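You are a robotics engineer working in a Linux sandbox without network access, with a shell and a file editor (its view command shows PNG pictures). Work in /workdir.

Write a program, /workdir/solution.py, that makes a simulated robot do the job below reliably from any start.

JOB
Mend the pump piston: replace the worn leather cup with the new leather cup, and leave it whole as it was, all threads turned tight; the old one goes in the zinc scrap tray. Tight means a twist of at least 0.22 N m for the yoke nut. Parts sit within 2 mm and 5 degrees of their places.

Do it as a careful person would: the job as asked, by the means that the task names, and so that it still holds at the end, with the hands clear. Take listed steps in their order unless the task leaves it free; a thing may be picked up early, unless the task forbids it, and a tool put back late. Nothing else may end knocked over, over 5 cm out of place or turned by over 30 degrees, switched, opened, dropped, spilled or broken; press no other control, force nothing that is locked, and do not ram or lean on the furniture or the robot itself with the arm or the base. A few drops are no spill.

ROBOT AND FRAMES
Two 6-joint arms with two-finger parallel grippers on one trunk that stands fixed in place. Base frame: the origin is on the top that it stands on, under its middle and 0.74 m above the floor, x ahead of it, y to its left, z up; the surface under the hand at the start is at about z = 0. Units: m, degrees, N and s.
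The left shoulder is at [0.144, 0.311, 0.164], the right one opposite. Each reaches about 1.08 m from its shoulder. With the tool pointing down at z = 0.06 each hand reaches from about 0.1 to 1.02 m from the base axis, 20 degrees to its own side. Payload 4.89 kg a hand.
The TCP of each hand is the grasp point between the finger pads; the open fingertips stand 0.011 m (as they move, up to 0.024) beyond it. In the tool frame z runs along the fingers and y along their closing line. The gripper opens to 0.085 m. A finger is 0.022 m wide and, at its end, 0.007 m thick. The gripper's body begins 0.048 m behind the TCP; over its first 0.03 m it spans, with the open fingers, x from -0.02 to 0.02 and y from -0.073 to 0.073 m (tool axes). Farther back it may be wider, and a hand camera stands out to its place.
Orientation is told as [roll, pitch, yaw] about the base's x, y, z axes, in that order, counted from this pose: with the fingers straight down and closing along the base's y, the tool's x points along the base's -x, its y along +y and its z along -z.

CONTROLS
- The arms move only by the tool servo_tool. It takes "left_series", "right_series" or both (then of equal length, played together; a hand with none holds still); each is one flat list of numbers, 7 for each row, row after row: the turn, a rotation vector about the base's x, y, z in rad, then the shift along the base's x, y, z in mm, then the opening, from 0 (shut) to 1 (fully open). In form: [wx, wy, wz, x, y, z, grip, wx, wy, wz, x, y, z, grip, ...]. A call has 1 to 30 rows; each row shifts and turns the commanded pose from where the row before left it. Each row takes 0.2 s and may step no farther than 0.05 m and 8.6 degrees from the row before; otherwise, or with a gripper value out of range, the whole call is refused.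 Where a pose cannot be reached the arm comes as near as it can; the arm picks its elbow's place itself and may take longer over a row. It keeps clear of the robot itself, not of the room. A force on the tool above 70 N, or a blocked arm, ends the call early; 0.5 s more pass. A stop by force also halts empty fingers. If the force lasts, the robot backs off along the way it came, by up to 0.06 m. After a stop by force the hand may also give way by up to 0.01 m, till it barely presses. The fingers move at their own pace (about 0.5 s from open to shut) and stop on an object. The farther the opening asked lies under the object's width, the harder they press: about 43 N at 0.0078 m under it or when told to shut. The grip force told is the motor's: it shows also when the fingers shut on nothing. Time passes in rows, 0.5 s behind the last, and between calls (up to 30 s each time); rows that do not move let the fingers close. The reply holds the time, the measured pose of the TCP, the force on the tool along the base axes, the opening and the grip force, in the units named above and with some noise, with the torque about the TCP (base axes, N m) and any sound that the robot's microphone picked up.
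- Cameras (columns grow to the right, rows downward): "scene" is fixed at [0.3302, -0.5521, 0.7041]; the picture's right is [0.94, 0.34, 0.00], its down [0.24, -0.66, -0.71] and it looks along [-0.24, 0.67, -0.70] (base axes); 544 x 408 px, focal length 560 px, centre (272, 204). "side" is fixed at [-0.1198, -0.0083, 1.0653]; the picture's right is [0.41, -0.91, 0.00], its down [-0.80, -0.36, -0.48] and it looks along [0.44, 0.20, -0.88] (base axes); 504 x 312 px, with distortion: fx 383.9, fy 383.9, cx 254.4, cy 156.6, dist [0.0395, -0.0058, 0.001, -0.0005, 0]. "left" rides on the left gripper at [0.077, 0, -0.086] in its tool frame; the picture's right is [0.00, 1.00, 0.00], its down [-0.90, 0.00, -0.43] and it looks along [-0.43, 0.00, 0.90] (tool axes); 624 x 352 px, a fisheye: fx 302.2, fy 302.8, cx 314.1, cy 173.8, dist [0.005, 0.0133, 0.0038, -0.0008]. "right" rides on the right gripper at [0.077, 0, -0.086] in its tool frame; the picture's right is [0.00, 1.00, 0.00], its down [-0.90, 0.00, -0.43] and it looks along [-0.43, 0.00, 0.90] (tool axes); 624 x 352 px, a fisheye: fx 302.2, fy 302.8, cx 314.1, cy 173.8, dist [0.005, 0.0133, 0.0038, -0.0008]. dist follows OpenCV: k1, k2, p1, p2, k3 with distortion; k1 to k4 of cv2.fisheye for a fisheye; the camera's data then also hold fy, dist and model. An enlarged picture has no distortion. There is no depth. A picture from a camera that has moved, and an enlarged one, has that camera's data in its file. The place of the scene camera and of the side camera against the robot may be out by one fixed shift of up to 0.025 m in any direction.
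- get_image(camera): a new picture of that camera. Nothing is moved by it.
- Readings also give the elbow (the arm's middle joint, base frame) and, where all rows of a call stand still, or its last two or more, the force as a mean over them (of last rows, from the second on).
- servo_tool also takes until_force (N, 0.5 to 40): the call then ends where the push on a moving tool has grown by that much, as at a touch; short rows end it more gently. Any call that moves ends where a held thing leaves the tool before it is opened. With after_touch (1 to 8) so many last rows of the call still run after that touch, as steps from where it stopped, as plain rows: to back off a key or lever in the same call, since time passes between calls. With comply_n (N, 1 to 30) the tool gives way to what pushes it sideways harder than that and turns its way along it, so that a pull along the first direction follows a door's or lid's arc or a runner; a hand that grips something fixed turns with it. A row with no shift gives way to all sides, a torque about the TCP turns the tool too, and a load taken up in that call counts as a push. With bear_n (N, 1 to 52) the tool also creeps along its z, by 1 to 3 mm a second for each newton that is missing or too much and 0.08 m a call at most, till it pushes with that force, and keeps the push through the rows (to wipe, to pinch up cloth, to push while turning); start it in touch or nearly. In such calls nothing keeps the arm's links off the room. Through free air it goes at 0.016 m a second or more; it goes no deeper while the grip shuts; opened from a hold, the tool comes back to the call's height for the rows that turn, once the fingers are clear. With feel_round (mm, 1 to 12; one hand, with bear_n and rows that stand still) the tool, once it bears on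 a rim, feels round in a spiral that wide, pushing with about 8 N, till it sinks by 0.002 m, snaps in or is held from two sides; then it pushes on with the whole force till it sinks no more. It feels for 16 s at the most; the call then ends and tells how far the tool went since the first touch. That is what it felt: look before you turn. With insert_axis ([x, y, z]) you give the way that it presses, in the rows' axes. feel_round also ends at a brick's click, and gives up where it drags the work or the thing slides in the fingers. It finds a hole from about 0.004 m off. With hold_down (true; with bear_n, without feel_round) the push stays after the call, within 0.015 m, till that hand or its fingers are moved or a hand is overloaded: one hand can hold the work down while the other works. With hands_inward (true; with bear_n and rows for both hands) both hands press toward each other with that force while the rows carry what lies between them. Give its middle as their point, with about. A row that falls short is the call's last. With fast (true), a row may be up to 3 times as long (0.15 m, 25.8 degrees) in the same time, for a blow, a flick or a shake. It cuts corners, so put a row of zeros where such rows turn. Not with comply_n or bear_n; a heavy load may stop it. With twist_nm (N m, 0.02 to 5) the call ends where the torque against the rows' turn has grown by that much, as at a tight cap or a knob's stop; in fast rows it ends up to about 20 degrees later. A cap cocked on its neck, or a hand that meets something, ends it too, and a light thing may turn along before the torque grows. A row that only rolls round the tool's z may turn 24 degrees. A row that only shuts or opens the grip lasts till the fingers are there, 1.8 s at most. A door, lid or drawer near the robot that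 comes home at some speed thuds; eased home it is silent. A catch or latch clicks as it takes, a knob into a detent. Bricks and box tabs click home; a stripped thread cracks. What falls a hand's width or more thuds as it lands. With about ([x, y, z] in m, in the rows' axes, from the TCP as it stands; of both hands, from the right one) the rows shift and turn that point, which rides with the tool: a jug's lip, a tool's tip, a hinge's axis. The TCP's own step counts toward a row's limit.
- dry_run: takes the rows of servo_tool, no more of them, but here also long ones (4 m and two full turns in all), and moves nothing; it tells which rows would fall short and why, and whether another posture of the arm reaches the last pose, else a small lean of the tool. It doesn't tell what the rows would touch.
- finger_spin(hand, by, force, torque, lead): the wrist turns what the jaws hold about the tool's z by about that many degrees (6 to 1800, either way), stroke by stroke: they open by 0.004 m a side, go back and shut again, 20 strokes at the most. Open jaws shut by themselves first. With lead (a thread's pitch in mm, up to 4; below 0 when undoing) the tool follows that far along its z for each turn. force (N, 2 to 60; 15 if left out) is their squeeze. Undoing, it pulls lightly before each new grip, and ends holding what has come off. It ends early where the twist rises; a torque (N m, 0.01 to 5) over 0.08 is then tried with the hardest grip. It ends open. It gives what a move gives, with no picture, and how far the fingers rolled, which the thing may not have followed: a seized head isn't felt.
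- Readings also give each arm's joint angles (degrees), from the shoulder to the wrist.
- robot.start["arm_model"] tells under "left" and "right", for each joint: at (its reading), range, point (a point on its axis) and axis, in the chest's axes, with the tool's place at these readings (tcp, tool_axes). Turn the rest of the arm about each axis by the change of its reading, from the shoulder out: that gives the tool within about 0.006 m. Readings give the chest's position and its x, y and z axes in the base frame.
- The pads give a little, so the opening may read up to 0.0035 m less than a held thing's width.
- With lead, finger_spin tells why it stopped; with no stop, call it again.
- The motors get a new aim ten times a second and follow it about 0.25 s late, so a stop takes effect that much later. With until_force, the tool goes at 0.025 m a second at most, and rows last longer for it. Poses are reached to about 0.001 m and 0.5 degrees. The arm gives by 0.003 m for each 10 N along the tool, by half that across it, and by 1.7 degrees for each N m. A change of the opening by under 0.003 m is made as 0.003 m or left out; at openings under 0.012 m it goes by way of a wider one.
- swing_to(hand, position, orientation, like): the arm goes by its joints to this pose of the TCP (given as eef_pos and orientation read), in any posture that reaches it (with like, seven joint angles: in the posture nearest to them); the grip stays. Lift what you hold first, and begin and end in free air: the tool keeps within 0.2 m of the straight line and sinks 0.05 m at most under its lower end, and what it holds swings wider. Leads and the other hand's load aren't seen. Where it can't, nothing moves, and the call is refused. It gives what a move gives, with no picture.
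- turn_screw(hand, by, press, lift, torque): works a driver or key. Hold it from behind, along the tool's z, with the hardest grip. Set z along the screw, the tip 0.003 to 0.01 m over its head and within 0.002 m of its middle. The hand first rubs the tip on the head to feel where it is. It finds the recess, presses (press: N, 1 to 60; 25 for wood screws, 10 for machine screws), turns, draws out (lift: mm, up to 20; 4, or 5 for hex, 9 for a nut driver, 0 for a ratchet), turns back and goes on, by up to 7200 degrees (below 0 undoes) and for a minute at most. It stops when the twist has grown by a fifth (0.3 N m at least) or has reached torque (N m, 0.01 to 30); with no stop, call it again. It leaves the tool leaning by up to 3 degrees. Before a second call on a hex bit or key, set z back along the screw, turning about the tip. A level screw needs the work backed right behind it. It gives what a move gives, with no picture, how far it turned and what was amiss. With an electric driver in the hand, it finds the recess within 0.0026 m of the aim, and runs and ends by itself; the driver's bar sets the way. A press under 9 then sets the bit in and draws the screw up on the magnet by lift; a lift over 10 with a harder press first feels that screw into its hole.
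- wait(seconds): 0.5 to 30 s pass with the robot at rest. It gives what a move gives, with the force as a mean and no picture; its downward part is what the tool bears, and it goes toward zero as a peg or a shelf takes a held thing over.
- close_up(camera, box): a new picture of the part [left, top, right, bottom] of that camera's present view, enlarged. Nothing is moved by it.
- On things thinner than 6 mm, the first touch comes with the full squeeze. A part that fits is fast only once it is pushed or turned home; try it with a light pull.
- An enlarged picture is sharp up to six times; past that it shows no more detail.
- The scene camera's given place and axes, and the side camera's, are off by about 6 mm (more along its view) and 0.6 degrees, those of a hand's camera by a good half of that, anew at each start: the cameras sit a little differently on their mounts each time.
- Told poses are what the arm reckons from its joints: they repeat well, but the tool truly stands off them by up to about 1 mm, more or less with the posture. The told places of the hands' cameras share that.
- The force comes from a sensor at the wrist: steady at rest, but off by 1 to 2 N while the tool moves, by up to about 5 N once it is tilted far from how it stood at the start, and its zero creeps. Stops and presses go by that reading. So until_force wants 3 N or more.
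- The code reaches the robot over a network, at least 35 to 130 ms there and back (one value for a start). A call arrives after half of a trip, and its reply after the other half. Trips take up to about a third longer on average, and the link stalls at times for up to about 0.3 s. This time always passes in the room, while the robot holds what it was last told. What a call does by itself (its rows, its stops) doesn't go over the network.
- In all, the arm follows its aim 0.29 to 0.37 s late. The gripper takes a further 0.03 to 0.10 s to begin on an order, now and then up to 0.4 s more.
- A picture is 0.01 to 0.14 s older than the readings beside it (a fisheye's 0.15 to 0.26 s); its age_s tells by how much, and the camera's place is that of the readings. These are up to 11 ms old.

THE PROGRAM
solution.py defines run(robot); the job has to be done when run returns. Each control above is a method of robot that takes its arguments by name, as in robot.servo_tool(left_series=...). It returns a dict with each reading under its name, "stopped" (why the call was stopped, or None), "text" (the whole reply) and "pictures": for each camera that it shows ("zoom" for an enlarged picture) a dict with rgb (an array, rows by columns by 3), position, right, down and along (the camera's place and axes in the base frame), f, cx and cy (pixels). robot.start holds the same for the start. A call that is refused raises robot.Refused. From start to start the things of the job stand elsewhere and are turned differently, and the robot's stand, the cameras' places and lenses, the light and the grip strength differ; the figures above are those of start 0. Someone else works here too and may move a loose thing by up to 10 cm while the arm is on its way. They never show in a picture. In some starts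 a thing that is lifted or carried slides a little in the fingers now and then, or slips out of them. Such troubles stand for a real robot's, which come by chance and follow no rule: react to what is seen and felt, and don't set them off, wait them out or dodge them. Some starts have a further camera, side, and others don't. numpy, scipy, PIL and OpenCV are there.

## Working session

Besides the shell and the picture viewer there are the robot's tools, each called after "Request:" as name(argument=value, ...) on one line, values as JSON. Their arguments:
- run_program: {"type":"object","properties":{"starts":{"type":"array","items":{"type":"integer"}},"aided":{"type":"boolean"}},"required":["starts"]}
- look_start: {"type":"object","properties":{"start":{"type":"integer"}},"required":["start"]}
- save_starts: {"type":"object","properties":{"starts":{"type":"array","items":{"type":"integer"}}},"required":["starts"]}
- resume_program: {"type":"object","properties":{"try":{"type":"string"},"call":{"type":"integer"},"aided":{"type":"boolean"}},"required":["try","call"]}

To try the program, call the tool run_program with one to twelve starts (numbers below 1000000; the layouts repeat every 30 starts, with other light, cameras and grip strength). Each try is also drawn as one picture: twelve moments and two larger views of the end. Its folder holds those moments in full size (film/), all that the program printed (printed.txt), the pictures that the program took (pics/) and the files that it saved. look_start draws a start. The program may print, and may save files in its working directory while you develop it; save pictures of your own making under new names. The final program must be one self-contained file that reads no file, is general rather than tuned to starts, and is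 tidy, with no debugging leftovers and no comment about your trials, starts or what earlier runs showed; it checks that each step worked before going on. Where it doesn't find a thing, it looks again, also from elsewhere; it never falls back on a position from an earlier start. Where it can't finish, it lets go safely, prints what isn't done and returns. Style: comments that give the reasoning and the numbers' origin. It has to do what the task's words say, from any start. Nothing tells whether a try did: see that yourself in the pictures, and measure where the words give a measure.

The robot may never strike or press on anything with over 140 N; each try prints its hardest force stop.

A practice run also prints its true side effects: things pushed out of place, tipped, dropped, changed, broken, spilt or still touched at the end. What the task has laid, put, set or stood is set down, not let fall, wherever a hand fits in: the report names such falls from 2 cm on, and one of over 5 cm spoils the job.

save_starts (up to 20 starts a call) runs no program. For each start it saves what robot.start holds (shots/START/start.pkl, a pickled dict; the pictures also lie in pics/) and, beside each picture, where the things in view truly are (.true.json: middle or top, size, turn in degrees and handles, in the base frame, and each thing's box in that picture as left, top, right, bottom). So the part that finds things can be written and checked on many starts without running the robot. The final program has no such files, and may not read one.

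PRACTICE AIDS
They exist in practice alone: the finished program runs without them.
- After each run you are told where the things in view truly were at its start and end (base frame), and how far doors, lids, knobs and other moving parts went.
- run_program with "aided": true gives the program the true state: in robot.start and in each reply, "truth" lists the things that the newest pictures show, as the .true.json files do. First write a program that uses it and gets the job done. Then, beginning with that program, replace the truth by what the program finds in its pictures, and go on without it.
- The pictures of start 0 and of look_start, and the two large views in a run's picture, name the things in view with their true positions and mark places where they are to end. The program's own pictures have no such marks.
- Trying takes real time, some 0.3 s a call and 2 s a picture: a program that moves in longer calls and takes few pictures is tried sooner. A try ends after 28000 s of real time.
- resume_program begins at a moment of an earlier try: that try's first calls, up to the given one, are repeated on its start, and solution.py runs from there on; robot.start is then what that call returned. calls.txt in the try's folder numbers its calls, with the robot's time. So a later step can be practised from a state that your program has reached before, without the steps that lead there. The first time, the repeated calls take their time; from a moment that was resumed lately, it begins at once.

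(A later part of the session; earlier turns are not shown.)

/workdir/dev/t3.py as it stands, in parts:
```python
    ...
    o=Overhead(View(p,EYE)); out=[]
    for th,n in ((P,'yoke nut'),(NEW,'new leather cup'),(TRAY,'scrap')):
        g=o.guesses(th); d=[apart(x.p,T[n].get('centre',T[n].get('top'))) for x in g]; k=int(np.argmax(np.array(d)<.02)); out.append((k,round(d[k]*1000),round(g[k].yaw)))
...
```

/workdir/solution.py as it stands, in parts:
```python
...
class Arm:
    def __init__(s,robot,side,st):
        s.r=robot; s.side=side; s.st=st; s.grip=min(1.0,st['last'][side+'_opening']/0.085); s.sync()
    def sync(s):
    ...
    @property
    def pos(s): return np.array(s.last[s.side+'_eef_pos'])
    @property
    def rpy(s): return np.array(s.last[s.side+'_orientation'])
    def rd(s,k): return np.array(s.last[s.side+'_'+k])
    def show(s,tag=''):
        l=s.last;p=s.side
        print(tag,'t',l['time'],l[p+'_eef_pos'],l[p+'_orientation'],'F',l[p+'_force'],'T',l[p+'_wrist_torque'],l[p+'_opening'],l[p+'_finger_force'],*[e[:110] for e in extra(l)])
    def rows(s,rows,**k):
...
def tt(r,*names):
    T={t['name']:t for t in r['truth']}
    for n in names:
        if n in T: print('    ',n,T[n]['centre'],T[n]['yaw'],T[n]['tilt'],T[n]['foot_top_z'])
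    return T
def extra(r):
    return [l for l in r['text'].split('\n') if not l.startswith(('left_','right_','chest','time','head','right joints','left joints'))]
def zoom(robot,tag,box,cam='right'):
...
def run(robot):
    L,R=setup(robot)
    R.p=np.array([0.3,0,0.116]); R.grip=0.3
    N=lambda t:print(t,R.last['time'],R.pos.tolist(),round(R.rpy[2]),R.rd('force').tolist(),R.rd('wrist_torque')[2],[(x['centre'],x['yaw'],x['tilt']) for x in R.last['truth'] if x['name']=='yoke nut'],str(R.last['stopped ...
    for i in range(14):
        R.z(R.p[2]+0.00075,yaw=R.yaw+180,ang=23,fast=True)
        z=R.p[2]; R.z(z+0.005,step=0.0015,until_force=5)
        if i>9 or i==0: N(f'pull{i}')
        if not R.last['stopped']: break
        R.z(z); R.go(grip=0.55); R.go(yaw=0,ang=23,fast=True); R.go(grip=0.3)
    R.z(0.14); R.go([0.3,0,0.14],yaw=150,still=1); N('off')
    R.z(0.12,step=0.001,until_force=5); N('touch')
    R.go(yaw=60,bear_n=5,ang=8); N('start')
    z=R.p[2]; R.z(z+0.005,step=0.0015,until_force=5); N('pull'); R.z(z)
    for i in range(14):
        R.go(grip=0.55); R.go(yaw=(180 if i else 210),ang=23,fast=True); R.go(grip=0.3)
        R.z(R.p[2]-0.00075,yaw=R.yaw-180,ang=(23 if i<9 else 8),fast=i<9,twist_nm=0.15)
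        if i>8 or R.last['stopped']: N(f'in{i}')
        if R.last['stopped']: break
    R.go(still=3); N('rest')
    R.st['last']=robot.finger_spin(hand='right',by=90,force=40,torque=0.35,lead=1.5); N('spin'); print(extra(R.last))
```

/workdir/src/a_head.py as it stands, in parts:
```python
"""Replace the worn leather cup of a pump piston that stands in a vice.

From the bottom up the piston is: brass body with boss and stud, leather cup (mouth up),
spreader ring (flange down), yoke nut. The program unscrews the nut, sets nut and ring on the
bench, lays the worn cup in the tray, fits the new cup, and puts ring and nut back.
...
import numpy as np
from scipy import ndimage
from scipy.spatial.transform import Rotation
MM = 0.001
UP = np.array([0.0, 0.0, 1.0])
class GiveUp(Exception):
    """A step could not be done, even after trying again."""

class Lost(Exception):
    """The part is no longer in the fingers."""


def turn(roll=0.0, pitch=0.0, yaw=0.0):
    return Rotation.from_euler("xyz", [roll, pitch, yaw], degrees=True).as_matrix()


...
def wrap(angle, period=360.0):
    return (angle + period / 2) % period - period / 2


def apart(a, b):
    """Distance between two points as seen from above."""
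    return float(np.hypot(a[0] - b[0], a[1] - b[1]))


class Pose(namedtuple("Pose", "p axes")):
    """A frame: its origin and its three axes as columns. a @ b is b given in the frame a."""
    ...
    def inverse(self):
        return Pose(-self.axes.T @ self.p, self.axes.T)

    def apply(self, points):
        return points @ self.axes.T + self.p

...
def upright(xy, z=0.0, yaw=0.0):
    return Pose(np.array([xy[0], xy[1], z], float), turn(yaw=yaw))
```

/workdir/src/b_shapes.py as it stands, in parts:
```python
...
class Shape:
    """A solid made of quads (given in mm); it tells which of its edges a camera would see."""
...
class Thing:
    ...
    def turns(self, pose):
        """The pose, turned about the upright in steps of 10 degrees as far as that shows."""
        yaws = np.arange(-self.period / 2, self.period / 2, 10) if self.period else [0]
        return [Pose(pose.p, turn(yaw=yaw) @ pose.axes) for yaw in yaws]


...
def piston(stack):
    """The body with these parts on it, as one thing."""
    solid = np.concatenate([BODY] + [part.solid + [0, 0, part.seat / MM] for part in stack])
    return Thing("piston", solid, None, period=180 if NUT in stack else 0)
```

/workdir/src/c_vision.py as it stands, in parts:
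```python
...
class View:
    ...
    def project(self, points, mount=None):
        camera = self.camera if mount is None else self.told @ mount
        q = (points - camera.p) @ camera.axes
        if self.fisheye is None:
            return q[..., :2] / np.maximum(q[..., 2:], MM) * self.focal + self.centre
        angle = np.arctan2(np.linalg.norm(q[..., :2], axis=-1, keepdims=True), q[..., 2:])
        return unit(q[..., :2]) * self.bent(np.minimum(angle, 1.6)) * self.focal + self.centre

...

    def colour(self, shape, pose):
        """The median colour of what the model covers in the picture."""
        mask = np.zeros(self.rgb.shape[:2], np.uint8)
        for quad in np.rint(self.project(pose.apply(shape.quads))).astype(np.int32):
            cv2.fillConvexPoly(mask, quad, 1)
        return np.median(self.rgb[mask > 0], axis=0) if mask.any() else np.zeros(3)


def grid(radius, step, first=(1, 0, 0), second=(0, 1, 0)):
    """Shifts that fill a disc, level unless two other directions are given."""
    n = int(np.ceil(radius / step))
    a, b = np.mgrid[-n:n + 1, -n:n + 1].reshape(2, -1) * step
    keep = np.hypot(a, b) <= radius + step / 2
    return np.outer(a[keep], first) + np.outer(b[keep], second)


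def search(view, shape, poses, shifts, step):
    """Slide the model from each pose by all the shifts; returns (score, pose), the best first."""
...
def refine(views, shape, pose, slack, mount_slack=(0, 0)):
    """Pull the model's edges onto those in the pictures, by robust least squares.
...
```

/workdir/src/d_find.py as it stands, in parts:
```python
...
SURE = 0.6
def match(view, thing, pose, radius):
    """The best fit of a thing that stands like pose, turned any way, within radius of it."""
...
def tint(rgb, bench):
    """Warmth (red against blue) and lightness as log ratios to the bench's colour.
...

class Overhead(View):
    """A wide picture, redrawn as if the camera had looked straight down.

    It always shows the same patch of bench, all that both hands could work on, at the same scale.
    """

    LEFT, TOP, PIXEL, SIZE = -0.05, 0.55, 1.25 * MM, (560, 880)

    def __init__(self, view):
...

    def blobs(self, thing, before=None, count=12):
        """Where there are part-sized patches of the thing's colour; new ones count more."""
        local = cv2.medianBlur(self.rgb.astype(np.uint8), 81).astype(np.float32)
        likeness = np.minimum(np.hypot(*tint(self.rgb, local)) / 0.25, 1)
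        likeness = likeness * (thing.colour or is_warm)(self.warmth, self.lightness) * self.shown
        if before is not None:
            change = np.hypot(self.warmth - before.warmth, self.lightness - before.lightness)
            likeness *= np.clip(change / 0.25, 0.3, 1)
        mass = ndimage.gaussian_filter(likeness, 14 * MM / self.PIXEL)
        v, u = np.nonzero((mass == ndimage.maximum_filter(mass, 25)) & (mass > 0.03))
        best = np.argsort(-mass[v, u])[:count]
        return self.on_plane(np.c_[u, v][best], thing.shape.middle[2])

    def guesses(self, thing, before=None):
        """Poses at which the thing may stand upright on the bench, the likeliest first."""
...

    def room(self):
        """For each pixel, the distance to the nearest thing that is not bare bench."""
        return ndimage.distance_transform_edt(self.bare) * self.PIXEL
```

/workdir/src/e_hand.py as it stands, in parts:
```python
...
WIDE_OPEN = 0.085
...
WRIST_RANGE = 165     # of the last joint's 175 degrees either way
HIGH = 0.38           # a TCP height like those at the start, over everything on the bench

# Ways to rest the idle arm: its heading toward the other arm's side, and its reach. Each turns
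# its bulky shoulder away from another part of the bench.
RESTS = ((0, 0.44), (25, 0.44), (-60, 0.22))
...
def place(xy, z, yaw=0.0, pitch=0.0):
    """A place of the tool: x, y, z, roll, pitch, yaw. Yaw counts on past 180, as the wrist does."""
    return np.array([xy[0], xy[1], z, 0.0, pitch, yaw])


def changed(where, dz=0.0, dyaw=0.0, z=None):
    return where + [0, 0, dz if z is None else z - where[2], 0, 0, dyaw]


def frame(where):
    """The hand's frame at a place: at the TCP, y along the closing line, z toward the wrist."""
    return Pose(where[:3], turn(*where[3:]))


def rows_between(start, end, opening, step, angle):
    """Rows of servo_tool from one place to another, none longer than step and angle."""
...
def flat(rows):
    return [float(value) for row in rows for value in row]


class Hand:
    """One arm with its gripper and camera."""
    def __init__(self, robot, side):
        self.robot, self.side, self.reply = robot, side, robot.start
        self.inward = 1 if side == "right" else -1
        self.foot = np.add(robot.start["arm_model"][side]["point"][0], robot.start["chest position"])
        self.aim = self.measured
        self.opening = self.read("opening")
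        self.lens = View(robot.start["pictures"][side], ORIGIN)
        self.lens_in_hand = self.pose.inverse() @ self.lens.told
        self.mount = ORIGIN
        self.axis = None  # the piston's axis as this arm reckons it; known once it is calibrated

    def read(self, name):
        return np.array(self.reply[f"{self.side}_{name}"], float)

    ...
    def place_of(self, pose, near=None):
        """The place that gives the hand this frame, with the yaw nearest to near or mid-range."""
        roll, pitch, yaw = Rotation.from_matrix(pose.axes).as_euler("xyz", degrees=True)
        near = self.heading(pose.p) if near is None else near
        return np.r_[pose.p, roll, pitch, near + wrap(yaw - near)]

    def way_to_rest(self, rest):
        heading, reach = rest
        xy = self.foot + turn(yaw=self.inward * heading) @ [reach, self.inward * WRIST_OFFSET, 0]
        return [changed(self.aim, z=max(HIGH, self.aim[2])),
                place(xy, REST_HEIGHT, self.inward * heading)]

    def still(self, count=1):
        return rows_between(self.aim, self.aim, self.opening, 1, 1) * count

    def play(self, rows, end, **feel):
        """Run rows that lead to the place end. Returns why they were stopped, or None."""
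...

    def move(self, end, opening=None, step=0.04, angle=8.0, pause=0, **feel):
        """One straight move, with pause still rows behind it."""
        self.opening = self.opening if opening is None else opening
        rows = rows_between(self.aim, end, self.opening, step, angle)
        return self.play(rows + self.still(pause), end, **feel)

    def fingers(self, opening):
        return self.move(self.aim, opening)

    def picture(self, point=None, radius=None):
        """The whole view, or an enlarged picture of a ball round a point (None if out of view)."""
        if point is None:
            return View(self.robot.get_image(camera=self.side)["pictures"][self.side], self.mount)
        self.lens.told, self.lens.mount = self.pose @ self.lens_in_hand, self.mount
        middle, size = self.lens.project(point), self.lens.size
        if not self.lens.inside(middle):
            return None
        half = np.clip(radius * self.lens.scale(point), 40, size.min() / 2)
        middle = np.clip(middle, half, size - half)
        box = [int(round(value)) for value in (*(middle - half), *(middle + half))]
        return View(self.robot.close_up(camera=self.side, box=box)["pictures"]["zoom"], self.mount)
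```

```bash
cd /workdir && sed -i 's/before=None, count=12/before=None, count=24/' src/d_find.py && sed -i '/^FINGERS_DOWN/d' src/e_hand.py && python - <<'E'
import re
s=open('/workdir/src/c_vision.py').read()
old=s[s.index('    def colour(self, shape, pose):'):s.index('def grid(')]
new='''    def covered(self, shape, pose):
        """The pixels that the model covers."""
        mask = np.zeros(self.rgb.shape[:2], np.uint8)
        for quad in np.rint(self.project(pose.apply(shape.quads))).astype(np.int32):
            cv2.fillConvexPoly(mask, quad, 1)
        return mask > 0


'''
open('/workdir/src/c_vision.py','w').write(s.replace(old,new))
s=open('/workdir/src/d_find.py').read()
s=s[:s.index('    def room(self):')].rstrip()+'\n\n'
s=s.replace('''class Overhead(View):''','''def has_colour(view, thing, pose):
    """Whether what stands on the bench at this pose has the thing's colour."""
    mask = view.covered(thing.shape, pose)
    return mask.any() and thing.colour(*tint(np.median(view.rgb[mask], axis=0),
                                             np.median(view.rgb[~mask], axis=0)))


class Overhead(View):''')
open('/workdir/src/d_find.py','w').write(s)
s=open('/workdir/src/e_hand.py').read()
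s=s.replace('''    def still(self''','''    def way_to(self, end, start=None):
        """Up, across and down to a place."""
        start = self.aim if start is None else start
        if apart(start, end) < 0.02 and abs(start[5] - end[5]) < 20:
            return [end]
        return [changed(start, z=max(start[2], end[2], TRAVEL)),
                changed(end, z=max(min(start[2], HIGH), end[2], TRAVEL)), end]

    def reaches(self, *stops):
        """Whether the arm could visit these places in turn, with the other arm where it is."""
        way = [self.aim]
        for stop in stops:
            way += self.way_to(stop, way[-1])
        rows = [row for a, b in zip(way, way[1:]) for row in rows_between(a, b, WIDE_OPEN, 1, 120)]
        try:
            reply = self.robot.dry_run(**{f"{self.side}_series": flat(rows)})
        except self.robot.Refused:
            return False
        return "fall short" not in reply["text"]

    def still(self''')
s=s.replace('''    def move(self, end, opening=None, step=0.04, angle=8.0, pause=0, **feel):
        """One straight move, with pause still rows behind it."""
        self.opening = self.opening if opening is None else opening
        rows = rows_between(self.aim, end, self.opening, step, angle)
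        return self.play(rows + self.still(pause), end, **feel)

    def fingers(self, opening):
        return self.move(self.aim, opening)
''','''    def move(self, *way, step=0.035, angle=8.0, pause=0, **feel):
        """Straight moves from place to place, with pause still rows behind them."""
        rows = [row for a, b in zip((self.aim, *way), way)
                for row in rows_between(a, b, self.opening, step, angle)]
        return self.play(rows + self.still(pause), way[-1], **feel)

    def fingers(self, opening):
        self.opening = opening
        self.play(self.still(), self.aim)
''')
s=s.replace('''
# Ways to rest''','''TRAVEL = 0.18         # a TCP height at which fingers and load pass 2 cm over the piston

# Ways to rest''',1)
open('/workdir/src/e_hand.py','w').write(s)
s=open('/workdir/src/a_head.py').read()
s=s.replace('''class Lost(Exception):
    """The part is no longer in the fingers."""''','''class Setback(Exception):
    """A step went wrong in a way that is worth another try."""''')
open('/workdir/src/a_head.py','w').write(s)
E
cat > src/f_job.py <<'E'

# ---------------------------------------------------------------------------------------------
# Looking, reaching and carrying
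# ---------------------------------------------------------------------------------------------

# Places from which a hand camera sees the whole working patch; leaning the hand by 20 degrees
# points the camera nearly straight down. The fingers hide another part of the bench from each.
OUTLOOKS = [place(xy, HIGH, pitch=20) for xy in ((0.3, 0.05), (0.36, -0.08), (0.36, 0.16), (0.46, 0))]

# Points of the hand (fingers, knuckles, camera) and the room that each needs round it. The
# higher ones pass over flat things, so they are given less than their true size.
HAND_POINTS = np.array([[0, 42, 0], [0, -42, 0], [0, 68, 0], [0, -68, 0], [-85, 0, 0]]) * MM
HAND_ROOM = np.array([14, 14, 0, 0, 5]) * MM

GENTLY = {"until_force": 4, "step": 3 * MM}  # just over the force sensor's drift in motion


class Workplace:
    """Both hands, what is known of the things, and the means to find and to carry them."""

    def __init__(self, robot):
        self.robot = robot
        self.hand, self.idle = Hand(robot, "right"), Hand(robot, "left")
        self.rest = None
        self.stack = [WORN, RING, NUT]  # the parts on the piston, from the bottom up
        self.piston = None              # its pose; the yaw is that of the nut
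        self.where = {}                 # the poses of the things on the bench, as last seen
        self.bare = False               # the pixels of an Overhead known to be bare bench
        self.clutter = None
        self.held = None                # the part in the fingers,
        self.grasp = None               # and its pose in the hand's frame

    # Moving

    def go(self, *way, **options):
        """A move of the working hand that ought to meet nothing."""
        if self.feel(*way, **options):
            raise Setback("the hand was stopped on its way")

    def feel(self, *way, **options):
        """A move that may end at a touch; tells whether it did."""
        stop = self.hand.move(*way, **options)
        if stop:
            self.hand.fingers(self.hand.opening)  # gives emptied fingers the time to close
        if self.held and not self.hand.holding:
            part, self.held = self.held, None
            raise Setback(f"the {part.name} has left the fingers")
        return bool(stop)

    def travel(self, end):
        self.go(*self.hand.way_to(end), pause=2)  # pictures are up to 0.26 s old: stand still first

    def use(self, hand, rest):
        """Make this the working hand, with the other arm out of its way."""
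        if hand is not self.hand:
            self.hand, self.idle, self.rest = hand, self.hand, None
        if rest != self.rest:
            self.idle.move(*self.idle.way_to_rest(rest))
            self.rest = rest

    def arrange(self, points, plan):
        """Try hands, and rests of the idle arm, until plan() finds a way to work at the points."""
        # An arm is cramped within 0.25 m of its own foot, so there the other arm is asked first.
        hands = sorted([self.hand] if self.held else [self.hand, self.idle],
                       key=lambda hand: min(apart(point, hand.foot) for point in points) < 0.25)
        for hand in hands:
            for rest in sorted(RESTS, key=lambda rest: rest != self.rest):
                self.use(hand, rest)
                if hand.axis is None and hand.reaches(*self.calibration_places()[::2]):
                    self.calibrate()
                result = None if hand.axis is None else plan()
                if result is not None:
                    return result
        raise Setback("no arm reaches the place")

    def over_piston(self, yaw):
        heading = self.hand.heading(self.piston.p)
        return place(self.hand.axis, TRAVEL, np.clip(yaw, heading - 100, heading + 100))

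    def first_in_reach(self, places):
        return next((where for where in places if self.hand.reaches(where)), None)

    # Looking

    def look(self, thing, guess, radius=12 * MM):
        """The thing's pose from an enlarged picture, or None if it isn't near the guess."""
        view = self.hand.picture(guess.apply(thing.shape.middle), thing.shape.radius + radius)
        if view is None:
            return None
        support, pose = match(view, thing, guess, radius)
        on_bench = thing in (WORN, NEW, RING, NUT) and guess.p[2] < 2 * MM
        if support < SURE or (on_bench and not has_colour(view, thing, pose)):
            return None
        return upright(pose.p, guess.p[2], pose.yaw)

    def survey(self, *things, views=1):
        """Find things anywhere on the bench, and note which parts of it are bare."""
        found = {}
        for count, outlook in enumerate(OUTLOOKS, 1):
            self.travel(outlook)
            overhead = Overhead(self.hand.picture())
            for thing in things:
                for guess in [] if thing in found else overhead.guesses(thing)[:3]:
                    pose = self.look(thing, guess)
                    if pose:
                        found[thing] = pose
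                        break
            self.note_bare(overhead, {**self.where, **found})
            if len(found) == len(things) and count >= views:
                return [found[thing] for thing in things]
        raise Setback("not found: " + ", ".join(t.name for t in things if t not in found))

    def note_bare(self, overhead, poses):
        """Map the clutter: all that is neither bare bench nor one of the job's loose things."""
        self.bare |= overhead.bare
        for thing, pose in poses.items():
            if thing.colour:  # 12 mm round a thing take in its shadow
                self.bare |= ndimage.binary_dilation(overhead.covered(thing.shape, pose),
                                                     np.ones((3, 3)), 10)
        taken = ndimage.binary_opening(~self.bare, np.ones((4, 4)))  # drops the planks' seams
        self.clutter = cKDTree(overhead.ground[::3, ::3, :2][taken[::3, ::3]])

    def room(self, points, without=None):
        """The distance from each point to the nearest thing, seen from above."""
        room = self.clutter.query(points[:, :2])[0]
        for thing, pose in self.where.items():
            if thing is not without:
                local = np.abs(pose.inverse().apply(points)[:, :2])
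                core, radius = (TRAY.shape.points.max(0)[:2], 0) if thing is TRAY else (0, thing.radius)
                room = np.minimum(room, np.linalg.norm(np.maximum(local - core, 0), axis=1) - radius)
        return room

    def calibration_places(self):
        heading = self.hand.heading(self.piston.p)
        return [place(self.piston.p, z, heading + yaw)
                for z, yaw in ((0.21, 90), (0.16, 90), (0.16, 0), (0.16, -90), (0.21, -90))]

    def calibrate(self):
        """Learn how the camera sits on this hand, and where the piston's axis is.

        An error in the camera's place turns with the hand while the piston stays, so pictures
        from three sides and two heights tell the one from the other.
        """
        hand, whole, views, seen = self.hand, piston(self.stack), [], []
        hand.fingers(WIDE_OPEN)
        self.travel(self.calibration_places()[0])
        for where in self.calibration_places():
            self.go(where, pause=2)
            views.append(hand.picture(self.piston.apply(whole.shape.middle), 0.055))
            seen.append(match(views[-1], whole, self.piston, 15 * MM).pose)
        equations = np.concatenate([np.c_[np.eye(3)[:, :2], -view.told.axes] for view in views])
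        x = np.linalg.lstsq(equations, np.concatenate([pose.p for pose in seen]), rcond=None)[0]
        for view in views:
            view.mount = Pose(x[2:], np.eye(3))
        support, pose = refine(views, whole.shape, upright(x, 0, seen[2].yaw),
                               (3, 3, 0.5, 0, 0, 3 if whole.period else 0), (3, 0.4))
        if support < SURE:
            raise Setback("the pictures of the piston do not agree")
        self.piston = upright(pose.p, 0, pose.yaw)
        hand.mount, hand.axis = views[0].mount, self.piston.p

    def seat(self, part):
        return upright(self.hand.axis, part.seat, self.piston.yaw)

    def on_piston(self, part):
        """How the part sits on the piston, from a close picture; None if it isn't there."""
        seat = self.seat(part)
        view = self.hand.picture(seat.apply(part.shape.middle) + 0.01 * UP, part.shape.radius + 0.015)
        _, pose = search(view, part.shape, part.turns(seat), np.outer(np.arange(30), MM * UP), MM)[0]
        support, pose = refine([view], part.shape, pose, (0.2, 0.2, 3, 2, 2, 5 if part.period else 0))
        return pose if support > SURE else None

    # Carrying

    def grasps(self, part, pose, without):
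        """Places of the hand round a part that stands at this pose, the roomiest first."""
        heading = self.hand.heading(pose.p)
        yaws = wrap(pose.yaw + np.arange(0, 360, 90 if part.period else 20) - heading)

        def cost(where):
            spare = (self.room(frame(where).apply(HAND_POINTS), without) - HAND_ROOM)
            across = part.period and abs(wrap(where[5] - pose.yaw, 180)) > 45
            return (np.maximum(1 - spare / 0.03, 0) ** 2).sum() + 0.2 * across \
                + abs(where[5] - self.hand.aim[5]) / 2000

        return sorted((place(pose.p, pose.p[2] + part.grip, heading + yaw)
                       for yaw in yaws if abs(yaw) < WRIST_RANGE - 10), key=cost)

    def close_on(self, part, pose):
        """Grip the part that stands between the fingers at this pose."""
        hand = self.hand
        hand.fingers(part.squeeze)
        if not hand.holding or abs(hand.read("opening") - part.width) > 6.5 * MM:
            raise Setback(f"the fingers have not closed on the {part.name}")
        grasp = hand.pose.inverse() @ pose
        self.held, self.grasp = part, Pose(grasp.p * [1, 0, 1], grasp.axes)  # the pads centre it
        self.where.pop(part, None)

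    def pick_up(self, part, bound_for):
        """Take a part from the bench, with a hand that also reaches where it is bound for."""
        if part not in self.where:
            self.where[part], = self.survey(part)
        pose = self.where[part]
        where = self.arrange([pose.p, bound_for],
                             lambda: self.first_in_reach(self.grasps(part, pose, part)))
        self.hand.opening = part.width + 0.02
        relative = pose.inverse() @ frame(where)
        self.travel(changed(where, dz=part.height + 0.03))
        # It may have been moved meanwhile: look from above, and again with the fingers round it.
        for options in ({"until_force": 6}, GENTLY):
            pose = self.look(part, self.where.pop(part), 15 * MM)
            if pose is None:
                raise Setback(f"the {part.name} is no longer where it was")
            self.where[part] = pose
            self.go(self.hand.place_of(pose @ relative, where[5]), pause=2, **options)
        self.close_on(part, pose)
        self.bias = np.zeros(3)
        self.bias = self.grasp.p - self.in_hand().p
        self.go(changed(self.hand.aim, dz=0.03), step=0.01)

    def in_hand(self):
        """The held part's pose in the hand's frame: it may have slid or swung between the pads."""
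        hand, part = self.hand, self.held
        shape, grasp = part.shape, self.grasp
        if not part.period:
            grasp = Pose(grasp.p, turn(pitch=np.degrees(np.arcsin(grasp.axes[0, 2]))))
        if part in (WORN, NEW):  # the leather is pressed oval
            shape = Shape(CUP * [1, min(hand.read("opening") / part.width, 1), 1])
        view = hand.picture((hand.pose @ grasp).apply(shape.middle), shape.radius + 0.012)
        pads = grasp.apply(shape.middle)
        swung = [hand.pose @ Pose(pads, turn(pitch=pitch)) @ Pose(grasp.p - pads, grasp.axes)
                 for pitch in range(-30, 31, 5)]
        across, _, up = hand.pose.axes.T
        found = search(view, shape, swung, grid(12 * MM, MM, across, up), MM)
        support, pose = max((refine([view], shape, guess, (1.5, 1.5, 1.5, 3, 3, 3 if part.period else 0))
                             for _, guess in found[:3]), key=lambda fit: fit.support)
        if support < 0.5:  # the fingers hide some of the edges
            raise Setback(f"the {part.name} is not seen rightly in the fingers")
        grasp = hand.pose.inverse() @ pose
        return Pose(grasp.p + self.bias, grasp.axes)

    def carrying(self, pose, near):
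        """The place of the hand that brings the held part upright to a pose, at a yaw of near."""
        if not self.held.period:
            pose = upright(pose.p, pose.p[2], near + self.grasp.yaw)
        return self.hand.place_of(pose @ self.grasp.inverse(), near)

    def let_go(self):
        part, self.held = self.held, None
        self.hand.fingers(part.width + 0.012)

    def set_down(self, where, level):
        """Stand the held part on the level under this place of the hand, and let go."""
        hand, part = self.hand, self.held
        self.travel(changed(where, z=level + part.grip + 0.045))
        self.grasp = self.in_hand()
        end = self.carrying(upright(where, level, where[5] + self.grasp.yaw), where[5])
        self.go(changed(end, dz=6 * MM), until_force=5)
        self.feel(changed(end, dz=-3 * MM), **GENTLY)
        pose = hand.pose @ self.grasp
        self.let_go()
        self.where[part] = upright(pose.p, level, pose.yaw)
        self.go(changed(hand.aim, dz=part.height + 0.02), step=0.02, pause=2)
        pose = self.look(part, self.where.pop(part))
        if pose is None:
            raise Setback(f"the {part.name} does not stand where it was set")
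        self.where[part] = pose

    def put_aside(self):
        """Stand the held part on a bare spot near the piston."""
        part = self.held
        spots = self.piston.p + grid(0.25, 0.02)
        worth = np.minimum(self.room(spots), 0.075) - 0.15 * np.linalg.norm(spots - self.piston.p, axis=1)
        # Within 0.16 m of the robot's middle the hand has little room beside the camera post.
        worth -= np.maximum(0.16 - np.linalg.norm(spots, axis=1), 0)
        places = [self.grasps(part, upright(spot, 0, self.hand.heading(spot)), part)[0]
                  for spot in spots[np.argsort(-worth)[:40]]]
        self.set_down(self.arrange([self.piston.p], lambda: self.first_in_reach(places)), 0)

E
cat > src/g_steps.py <<'E'

# ---------------------------------------------------------------------------------------------
# The job
# ---------------------------------------------------------------------------------------------

LEAD = 1.5 * MM / 360  # per degree: the stud is an M10, with a right-hand thread
TIGHT = 0.35           # N m: the 0.22 asked for, with a margin for the sensor's noise
TRAY_FLOOR = 4 * MM
TRIES = 6


class Job(Workplace):
    """The steps of the job. Each can be begun again from whatever a setback has left."""

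    def get_ready(self):
        self.use(self.hand, RESTS[0])
        self.piston, self.where[NEW], self.where[TRAY] = self.survey(
            piston(self.stack), NEW, TRAY, views=2)
        self.arrange([self.piston.p, self.where[TRAY].p], lambda: True)
        self.first_yaw = self.piston.yaw

    def roll(self, by, lead=0.0, angle=23.0, **feel):
        """Turn the hand about its own axis, rising by lead per degree. True if it was stopped."""
        end = place(self.hand.axis, self.hand.aim[2] + by * lead, self.hand.aim[5] + by)
        return bool(self.hand.move(end, angle=angle, fast=angle > 8, **feel))

    def round_nut(self, middle):
        """Bring the open fingers round the nut on the stud, pads on its lugs, at a yaw within
        90 degrees of middle. Returns how high the nut stands over its seat."""
        self.hand.opening = NUT.width + 0.02
        self.travel(place(self.hand.axis, 0.17, middle + wrap(self.piston.yaw - middle, 180)))
        pose = self.on_piston(NUT)
        if pose is None:
            raise Setback("the yoke nut is not seen on the stud")
        self.piston = upright(self.piston.p, 0, pose.yaw)
        where = place(self.hand.axis, pose.p[2] + NUT.grip, middle + wrap(pose.yaw - middle, 180))
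        self.go(changed(where, dz=0.035))
        self.go(where, until_force=6)
        return pose.p[2] - NUT.seat

    def grip_nut(self):
        self.hand.fingers(NUT.squeeze)
        if not self.hand.holding:
            raise Setback("the fingers have not closed on the yoke nut")

    def unscrew(self):
        """Undo the nut by half turns, until a light pull finds it free."""
        hand = self.hand
        heading = hand.heading(hand.axis)
        height = self.round_nut(heading - 45)
        for _ in range(18):
            self.grip_nut()
            by = heading + 90 - hand.aim[5]
            if height < 0.5 * MM:  # a tight nut is broken loose slowly
                self.roll(40, LEAD, angle=5)
            if self.roll(heading + 90 - hand.aim[5], LEAD):
                raise Setback("the yoke nut does not turn")
            height += by * LEAD
            # The stud reaches 12 mm into the nut, so it can't be free before it has risen by half.
            if height > 6 * MM and not hand.move(changed(hand.aim, dz=5 * MM), until_force=5, step=2 * MM):
                self.stack.remove(NUT)
                self.held, self.grasp = NUT, upright((0, 0), -NUT.grip)
                return
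            hand.fingers(NUT.width + 0.011)
            self.go(place(hand.axis, NUT.seat + height + NUT.grip, heading - 90), angle=23, fast=True)
        raise Setback("the yoke nut does not come off")

    def lift_off(self, part, yaw):
        """Take the top part off the piston."""
        hand = self.hand
        if part is NUT:
            self.unscrew()
        else:
            hand.opening = part.width + 0.02
            where = changed(self.over_piston(yaw), z=part.seat + part.grip)
            self.travel(changed(where, dz=0.04))
            pose = self.on_piston(part)
            if pose is None:
                raise Setback(f"the {part.name} is not seen on the piston")
            self.go(changed(where, z=pose.p[2] + part.grip), until_force=6)
            self.close_on(part, pose)
            self.stack.remove(part)
        self.go(changed(hand.aim, z=STUD_TOP + part.grip + 0.01), until_force=20)

    def take_off(self, part):
        if part in self.stack:
            self.lift_off(part, self.hand.aim[5])
        if self.held:
            self.put_aside()

    def scrap_worn_cup(self):
        if TRAY not in self.where:
            self.where[TRAY], = self.survey(TRAY)

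        def plan():
            return self.first_in_reach(self.grasps(WORN, upright(self.where[TRAY].p, TRAY_FLOOR), TRAY))

        if WORN in self.stack:
            self.lift_off(WORN, self.arrange([self.piston.p, self.where[TRAY].p], plan)[5])
        elif not self.held:
            self.pick_up(WORN, self.where[TRAY].p)
        # The tray may be moved while the hand is on its way: follow it until it is right below.
        for _ in range(3):
            where = self.arrange([self.where[TRAY].p], plan)
            self.travel(changed(where, z=TRAVEL))
            support, pose = match(self.hand.picture(), TRAY, self.where.pop(TRAY), 0.12)
            if support < 0.4:
                break
            self.where[TRAY] = upright(pose.p, 0, pose.yaw)
            if apart(pose.p, where) < 0.012:
                self.set_down(place(pose.p, 0, where[5]), TRAY_FLOOR)
                return
        raise Setback("the tray is no longer where it was")

    def line_up(self, part, yaw):
        """Bring the held part over the stud; returns the hand's place with the part on its seat."""
        self.travel(place(self.hand.axis, STUD_TOP + part.grip + 0.025, yaw))
        self.grasp = self.in_hand()
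        if self.grasp.tilt > 12 or np.linalg.norm(self.grasp.p + part.grip * UP) > 8 * MM:
            raise Setback(f"the {part.name} has slid too far in the fingers")
        home = self.carrying(upright(self.hand.axis, part.seat, yaw + self.grasp.yaw), yaw)
        self.go(changed(home, dz=STUD_TOP - part.seat + 4 * MM), step=0.01, pause=1)
        return home

    def put_on(self, part):
        """Lower the cup or the ring over stud and boss onto its seat."""
        if not self.held:
            self.pick_up(part, self.piston.p)
        hand = self.hand
        home = self.line_up(part, self.over_piston(hand.aim[5])[5])
        self.go(changed(home, dz=BOSS_TOP - part.seat + 3 * MM), until_force=5)
        if part is NEW:  # its hole has to be round again to pass over the boss
            hand.fingers(NEW.width - 3 * MM)
        self.held = None
        hand.move(changed(home, dz=-1.5 * MM), **GENTLY)
        self.held = part
        if hand.aim[2] > home[2] + 2.5 * MM:
            hand.play(hand.still(3), hand.aim, bear_n=8, feel_round=3)
        if hand.aim[2] > home[2] + 2.5 * MM:
            raise Setback(f"the {part.name} does not go over the boss")
        self.let_go()
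        self.stack.append(part)
        self.go(changed(hand.aim, dz=0.03), step=0.015, pause=2)
        pose = self.on_piston(part)
        if pose is None or abs(pose.p[2] - part.seat) > 1.5 * MM or pose.tilt > 4:
            raise Setback(f"the {part.name} does not sit on its seat")

    def start_nut(self):
        """Set the nut on the stud and turn it, under a light push, until a pull finds it caught."""
        if not self.held:
            self.pick_up(NUT, self.piston.p)
        hand = self.hand
        # The thread is a whole number of turns long and tightening adds some 14 degrees, so from
        # this yaw the yoke ends pointing as it did at first.
        middle = hand.heading(hand.axis) + 65
        yaw = middle + wrap(self.first_yaw + 14 - self.grasp.yaw - middle, 180)
        home = self.line_up(NUT, yaw)
        if not self.feel(changed(home, dz=4 * MM), until_force=5, step=2 * MM):
            raise Setback("the yoke nut does not meet the stud")
        self.go(changed(hand.aim, dyaw=-90), bear_n=5)
        if not self.feel(changed(hand.aim, dz=5 * MM), until_force=8, step=2 * MM):
            raise Setback("the yoke nut has not caught the thread")
        self.piston = upright(self.piston.p, 0, hand.aim[5] + self.grasp.yaw)
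        self.let_go()
        self.stack.append(NUT)

    def screw_on(self):
        if NUT not in self.stack:
            self.start_nut()
        hand = self.hand
        heading = hand.heading(hand.axis)
        height = self.round_nut(heading + 45)
        for _ in range(18):
            self.grip_nut()
            by = heading - 90 - hand.aim[5]
            height += by * LEAD
            # A stop comes 0.3 s late, so the last turn before the seat is made slowly.
            if self.roll(by, LEAD, angle=23 if height > 1.5 * MM else 8, twist_nm=0.15):
                break
            hand.fingers(NUT.width + 0.011)
            self.go(place(hand.axis, NUT.seat + max(height, 0) + NUT.grip, heading + 90), angle=23, fast=True)
        hand.reply = self.robot.finger_spin(hand=hand.side, by=90, force=40, torque=TIGHT,
                                            lead=LEAD * 360 / MM)
        tight = "torque" in (hand.reply["stopped"] or "")
        hand.aim = hand.measured
        hand.fingers(NUT.width + 0.02)
        self.go(changed(hand.aim, dz=0.04), step=0.02, pause=2)
        pose = self.on_piston(NUT)
        if not tight or pose is None or pose.p[2] > NUT.seat + 1.5 * MM:
            raise Setback("the yoke nut is not tight on its seat")

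    def back_off(self):
        """After a setback: lift the hand clear, and set down what it still holds."""
        hand = self.hand
        if not self.held:
            hand.fingers(max(hand.opening, hand.read("opening") + 0.012))
        self.go(changed(hand.aim, z=max(hand.aim[2], TRAVEL)), until_force=15)
        if self.held:
            self.put_aside()

    def persist(self, step, *arguments):
        """Do a step, beginning it again after each setback."""
        for attempt in range(TRIES):
            try:
                if attempt:
                    self.back_off()
                step(*arguments)
                return
            except (Setback, self.robot.Refused) as setback:
                reason = setback
                print(f"Setback: {reason}.")
        raise GiveUp(reason)


def run(robot):
    job = Job(robot)
    steps = [("find the piston, the new cup and the tray", job.get_ready),
             ("take off the yoke nut", job.take_off, NUT),
             ("take off the spreader ring", job.take_off, RING),
             ("lay the worn cup in the tray", job.scrap_worn_cup),
             ("fit the new cup", job.put_on, NEW),
             ("put back the spreader ring", job.put_on, RING),
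             ("screw the yoke nut tight", job.screw_on)]
    try:
        while steps:
            job.persist(*steps[0][1:])
            steps.pop(0)
        print("Done: the new cup is fitted, the nut is tight and the worn cup lies in the tray.")
    except GiveUp as reason:
        print(f"Gave up: {reason}. Not done: " + "; ".join(step[0] for step in steps) + ".")
    job.back_off()
E
sed -i 's/^from scipy import ndimage/from scipy import ndimage\nfrom scipy.spatial import cKDTree/' src/a_head.py
cat > dev/wrap.py <<'E'


# ======================= dev wrapper (logging only) =======================
import builtins, traceback, time as _time, pickle as _pk
def LOG(*a):
    with open('log.txt','a') as f: builtins.print(*a,file=f)
def print(*a):
    builtins.print(f'[{STATE["n"]} t={STATE["t"]}]',*a); LOG('PRINT',*a)
STATE={'n':0,'t':0,'truth':{}}
def _fm(m): return f"{(m.p*1000).round(1).tolist()} {Rotation.from_matrix(m.axes).as_euler('xyz',degrees=True).round(1).tolist()}"
class Spy:
    def __init__(s,r): s.r=r; s.start=r.start; s.Refused=r.Refused
    def __getattr__(s,name):
        f=getattr(s.r,name)
        def call(**k):
            STATE['n']+=1
            try: l=f(**k)
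            except s.r.Refused as e: LOG(STATE['n'],name,'REFUSED',e); raise
            side=k.get('hand') or k.get('camera') or ('left' if 'left_series' in k else 'right')
            STATE['t']=l.get('time',STATE['t'])
            if name=='dry_run': LOG(STATE['n'],'dry',side,l['text'].replace('\n',' | ')[:150])
            elif name in('get_image','close_up'):
                LOG(STATE['n'],name,side,k.get('box',''))
                for t in l.get('truth') or []:
                    v=(t.get('centre',t.get('top')),t.get('yaw'),t.get('tilt'))
                    if STATE['truth'].get(t['name'])!=v and t['name'] in('yoke nut','spreader ring','new leather cup','worn leather cup','scrap'):
                        STATE['truth'][t['name']]=v; LOG('      TRUE',t['name'],*v,t.get('foot_top_z',''))
            else:
                ser=np.reshape(k.get(side+'_series',[0]*7),(-1,7)); o={a:b for a,b in k.items() if 'series' not in a and a!='hand'}
                ex=[x[:140] for x in l['text'].split('\n') if not x.startswith(('left_','right_','chest','time','head','right joints','left joints'))]
                LOG(STATE['n'],name[:5],side[0],f"t={l['time']}",len(ser),ser[:,3:6].sum(0).round(1).tolist(),f"g{ser[-1,6]*85:.0f}",o or '','->',(np.array(l[side+'_eef_pos'])*1000).round(1).tolist(),l[side+'_orientation'],'F',l[side+'_force'],'T',l[side+'_wrist_torque'][2],round(l[side+'_opening']*1000,1),l[side+'_finger_force'],*ex)
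            return l
        return call
def _trace(obj,name,show):
    f=getattr(obj,name) if obj else globals()[name]
    def g(*a,**k):
        if show is None: LOG('##',name,*[getattr(x,'name','') for x in a[1:]])
        r=f(*a,**k)
        if show: LOG('   ',name,show(a,r))
        return r
    if obj: setattr(obj,name,g)
    else: globals()[name]=g
_trace(None,'refine',lambda a,r:f"{r.support:.2f} {_fm(r.pose)}"+(f" mount {_fm(a[0][0].mount)}" if len(a)>4 else ''))
_trace(None,'has_colour',lambda a,r:f"{a[1].name} {r} {np.round(tint(np.median(a[0].rgb[a[0].covered(a[1].shape,a[2])],axis=0),np.median(a[0].rgb[~a[0].covered(a[1].shape,a[2])],axis=0)),2)}")
_trace(Workplace,'in_hand',lambda a,r:_fm(r) if r else None)
for _c in (Workplace,Job):
    for _n in ('survey','calibrate','pick_up','set_down','put_aside','unscrew','lift_off','scrap_worn_cup','line_up','put_on','start_nut','screw_on','back_off','on_piston','stand_up','find','check'):
        if _n in _c.__dict__: _trace(_c,_n,None)
_run=run
def run(robot):
    t=_time.process_time()
    try: _run(Spy(robot))
    except Exception: LOG(traceback.format_exc()); raise
    finally: builtins.print('cpu',round(_time.process_time()-t),'robot',STATE['t'])
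E
cat > mk.sh <<'E'
#!/bin/sh
cd /workdir
if [ "$1" = final ]; then cat src/*.py > solution.py; else cat src/*.py dev/wrap.py "$@" > solution.py; fi
python -m py_compile solution.py && (python -m pyflakes solution.py 2>/dev/null; wc -l solution.py)
E
chmod +x mk.sh; ./mk.sh
```

```text
1196 solution.py
```

Request:
run_program(starts=[6], aided=true)

```text
start 6: the program crashed; ended at 161 s after 85 calls; force stops 0; side effects: pp yoke is still touched; picture: runs/012_start6/film.png
truly, at the start (base frame, m): new leather cup middle [0.206, 0.169, 0.009], turned -110.0 degrees; spreader ring middle [0.3, 0.0, 0.076], turned -90.0 degrees; yoke nut middle [0.3, 0.0, 0.11], turned -90.0 degrees; worn leather cup middle [0.3, 0.0, 0.067], turned -90.0 degrees; scrap top [0.3, -0.25, 0.004], turned -90.0 degrees; tool box lid middle [0.619, 0.45, 0.167], turned to -0.0 degrees (shut 0.0, open 105.0); oil can middle [0.52, -0.36, 0.093], turned -75.0 degrees; leaflet middle [0.613, -0.013, 0.133], turned -91.0 degrees; tool box middle [0.62, 0.45, 0.062], turned -92.0 degrees; pipe wrench middle [0.43, 0.47, 0.015], turned -84.0 degrees; zinc scrap tray middle [0.3, -0.25, 0.011], turned -90.0 degrees; wood varnish tin middle [0.46, -0.57, 0.059], turned -90.0 degrees
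truly, at the end (base frame, m): new leather cup middle [0.206, 0.169, 0.009], turned -110.0 degrees; spreader ring middle [0.3, 0.0, 0.076], turned -90.0 degrees; yoke nut middle [0.422, -0.002, 0.066], turned 45.0 degrees; worn leather cup middle [0.3, 0.0, 0.067], turned -90.0 degrees; scrap top [0.3, -0.25, 0.004], turned -90.0 degrees; leaflet middle [0.613, -0.013, 0.133], turned -91.0 degrees; zinc scrap tray middle [0.3, -0.25, 0.011], turned -90.0 degrees; oil can middle [0.52, -0.36, 0.093], turned -75.0 degrees; pipe wrench middle [0.43, 0.47, 0.015], turned -84.0 degrees
truly, parts that move: tool box lid turns from 0 (shut) to 105 (open) degrees: -0 at the start, -0 to -0 on the way, -0 at the end
cpu 15 robot 161.2
Traceback (most recent call last):
  File "solution.py", line 1194, in run
    try: _run(Spy(robot))
         ~~~~^^^^^^^^^^^^
  File "solution.py", line 1137, in run
    job.persist(*steps[0][1:])
    ~~~~~~~~~~~^^^^^^^^^^^^^^^
  File "solution.py", line 1118, in persist
    step(*arguments)
    ~~~~^^^^^^^^^^^^
  File "solution.py", line 1000, in take_off
    self.put_aside()
    ~~~~~~~~~~~~~~^^
  File "solution.py", line 1180, in g
    r=f(*a,**k)
  File "solution.py", line 910, in put_aside
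    self.set_down(self.arrange([self.piston.p], lambda: self.first_in_reach(places)), 0)
    ~~~~~~~~~~~~~^^^^^^^^^^^^^^^^^^^^^^^^^^^^^^^^^^^^^^^^^^^^^^^^^^^^^^^^^^^^^^^^^^^^^^^
  File "solution.py", line 1180, in g
    r=f(*a,**k)
  File "solution.py", line 888, in set_down
    self.grasp = self.in_hand()
                 ~~~~~~~~~~~~^^
  File "solution.py", line 1180, in g
    r=f(*a,**k)
  File "solution.py", line 872, in in_hand
    return Pose(grasp.p + self.bias, grasp.axes)
                          ^^^^^^^^^
AttributeError: 'Job' object has no attribute 'bias'
```

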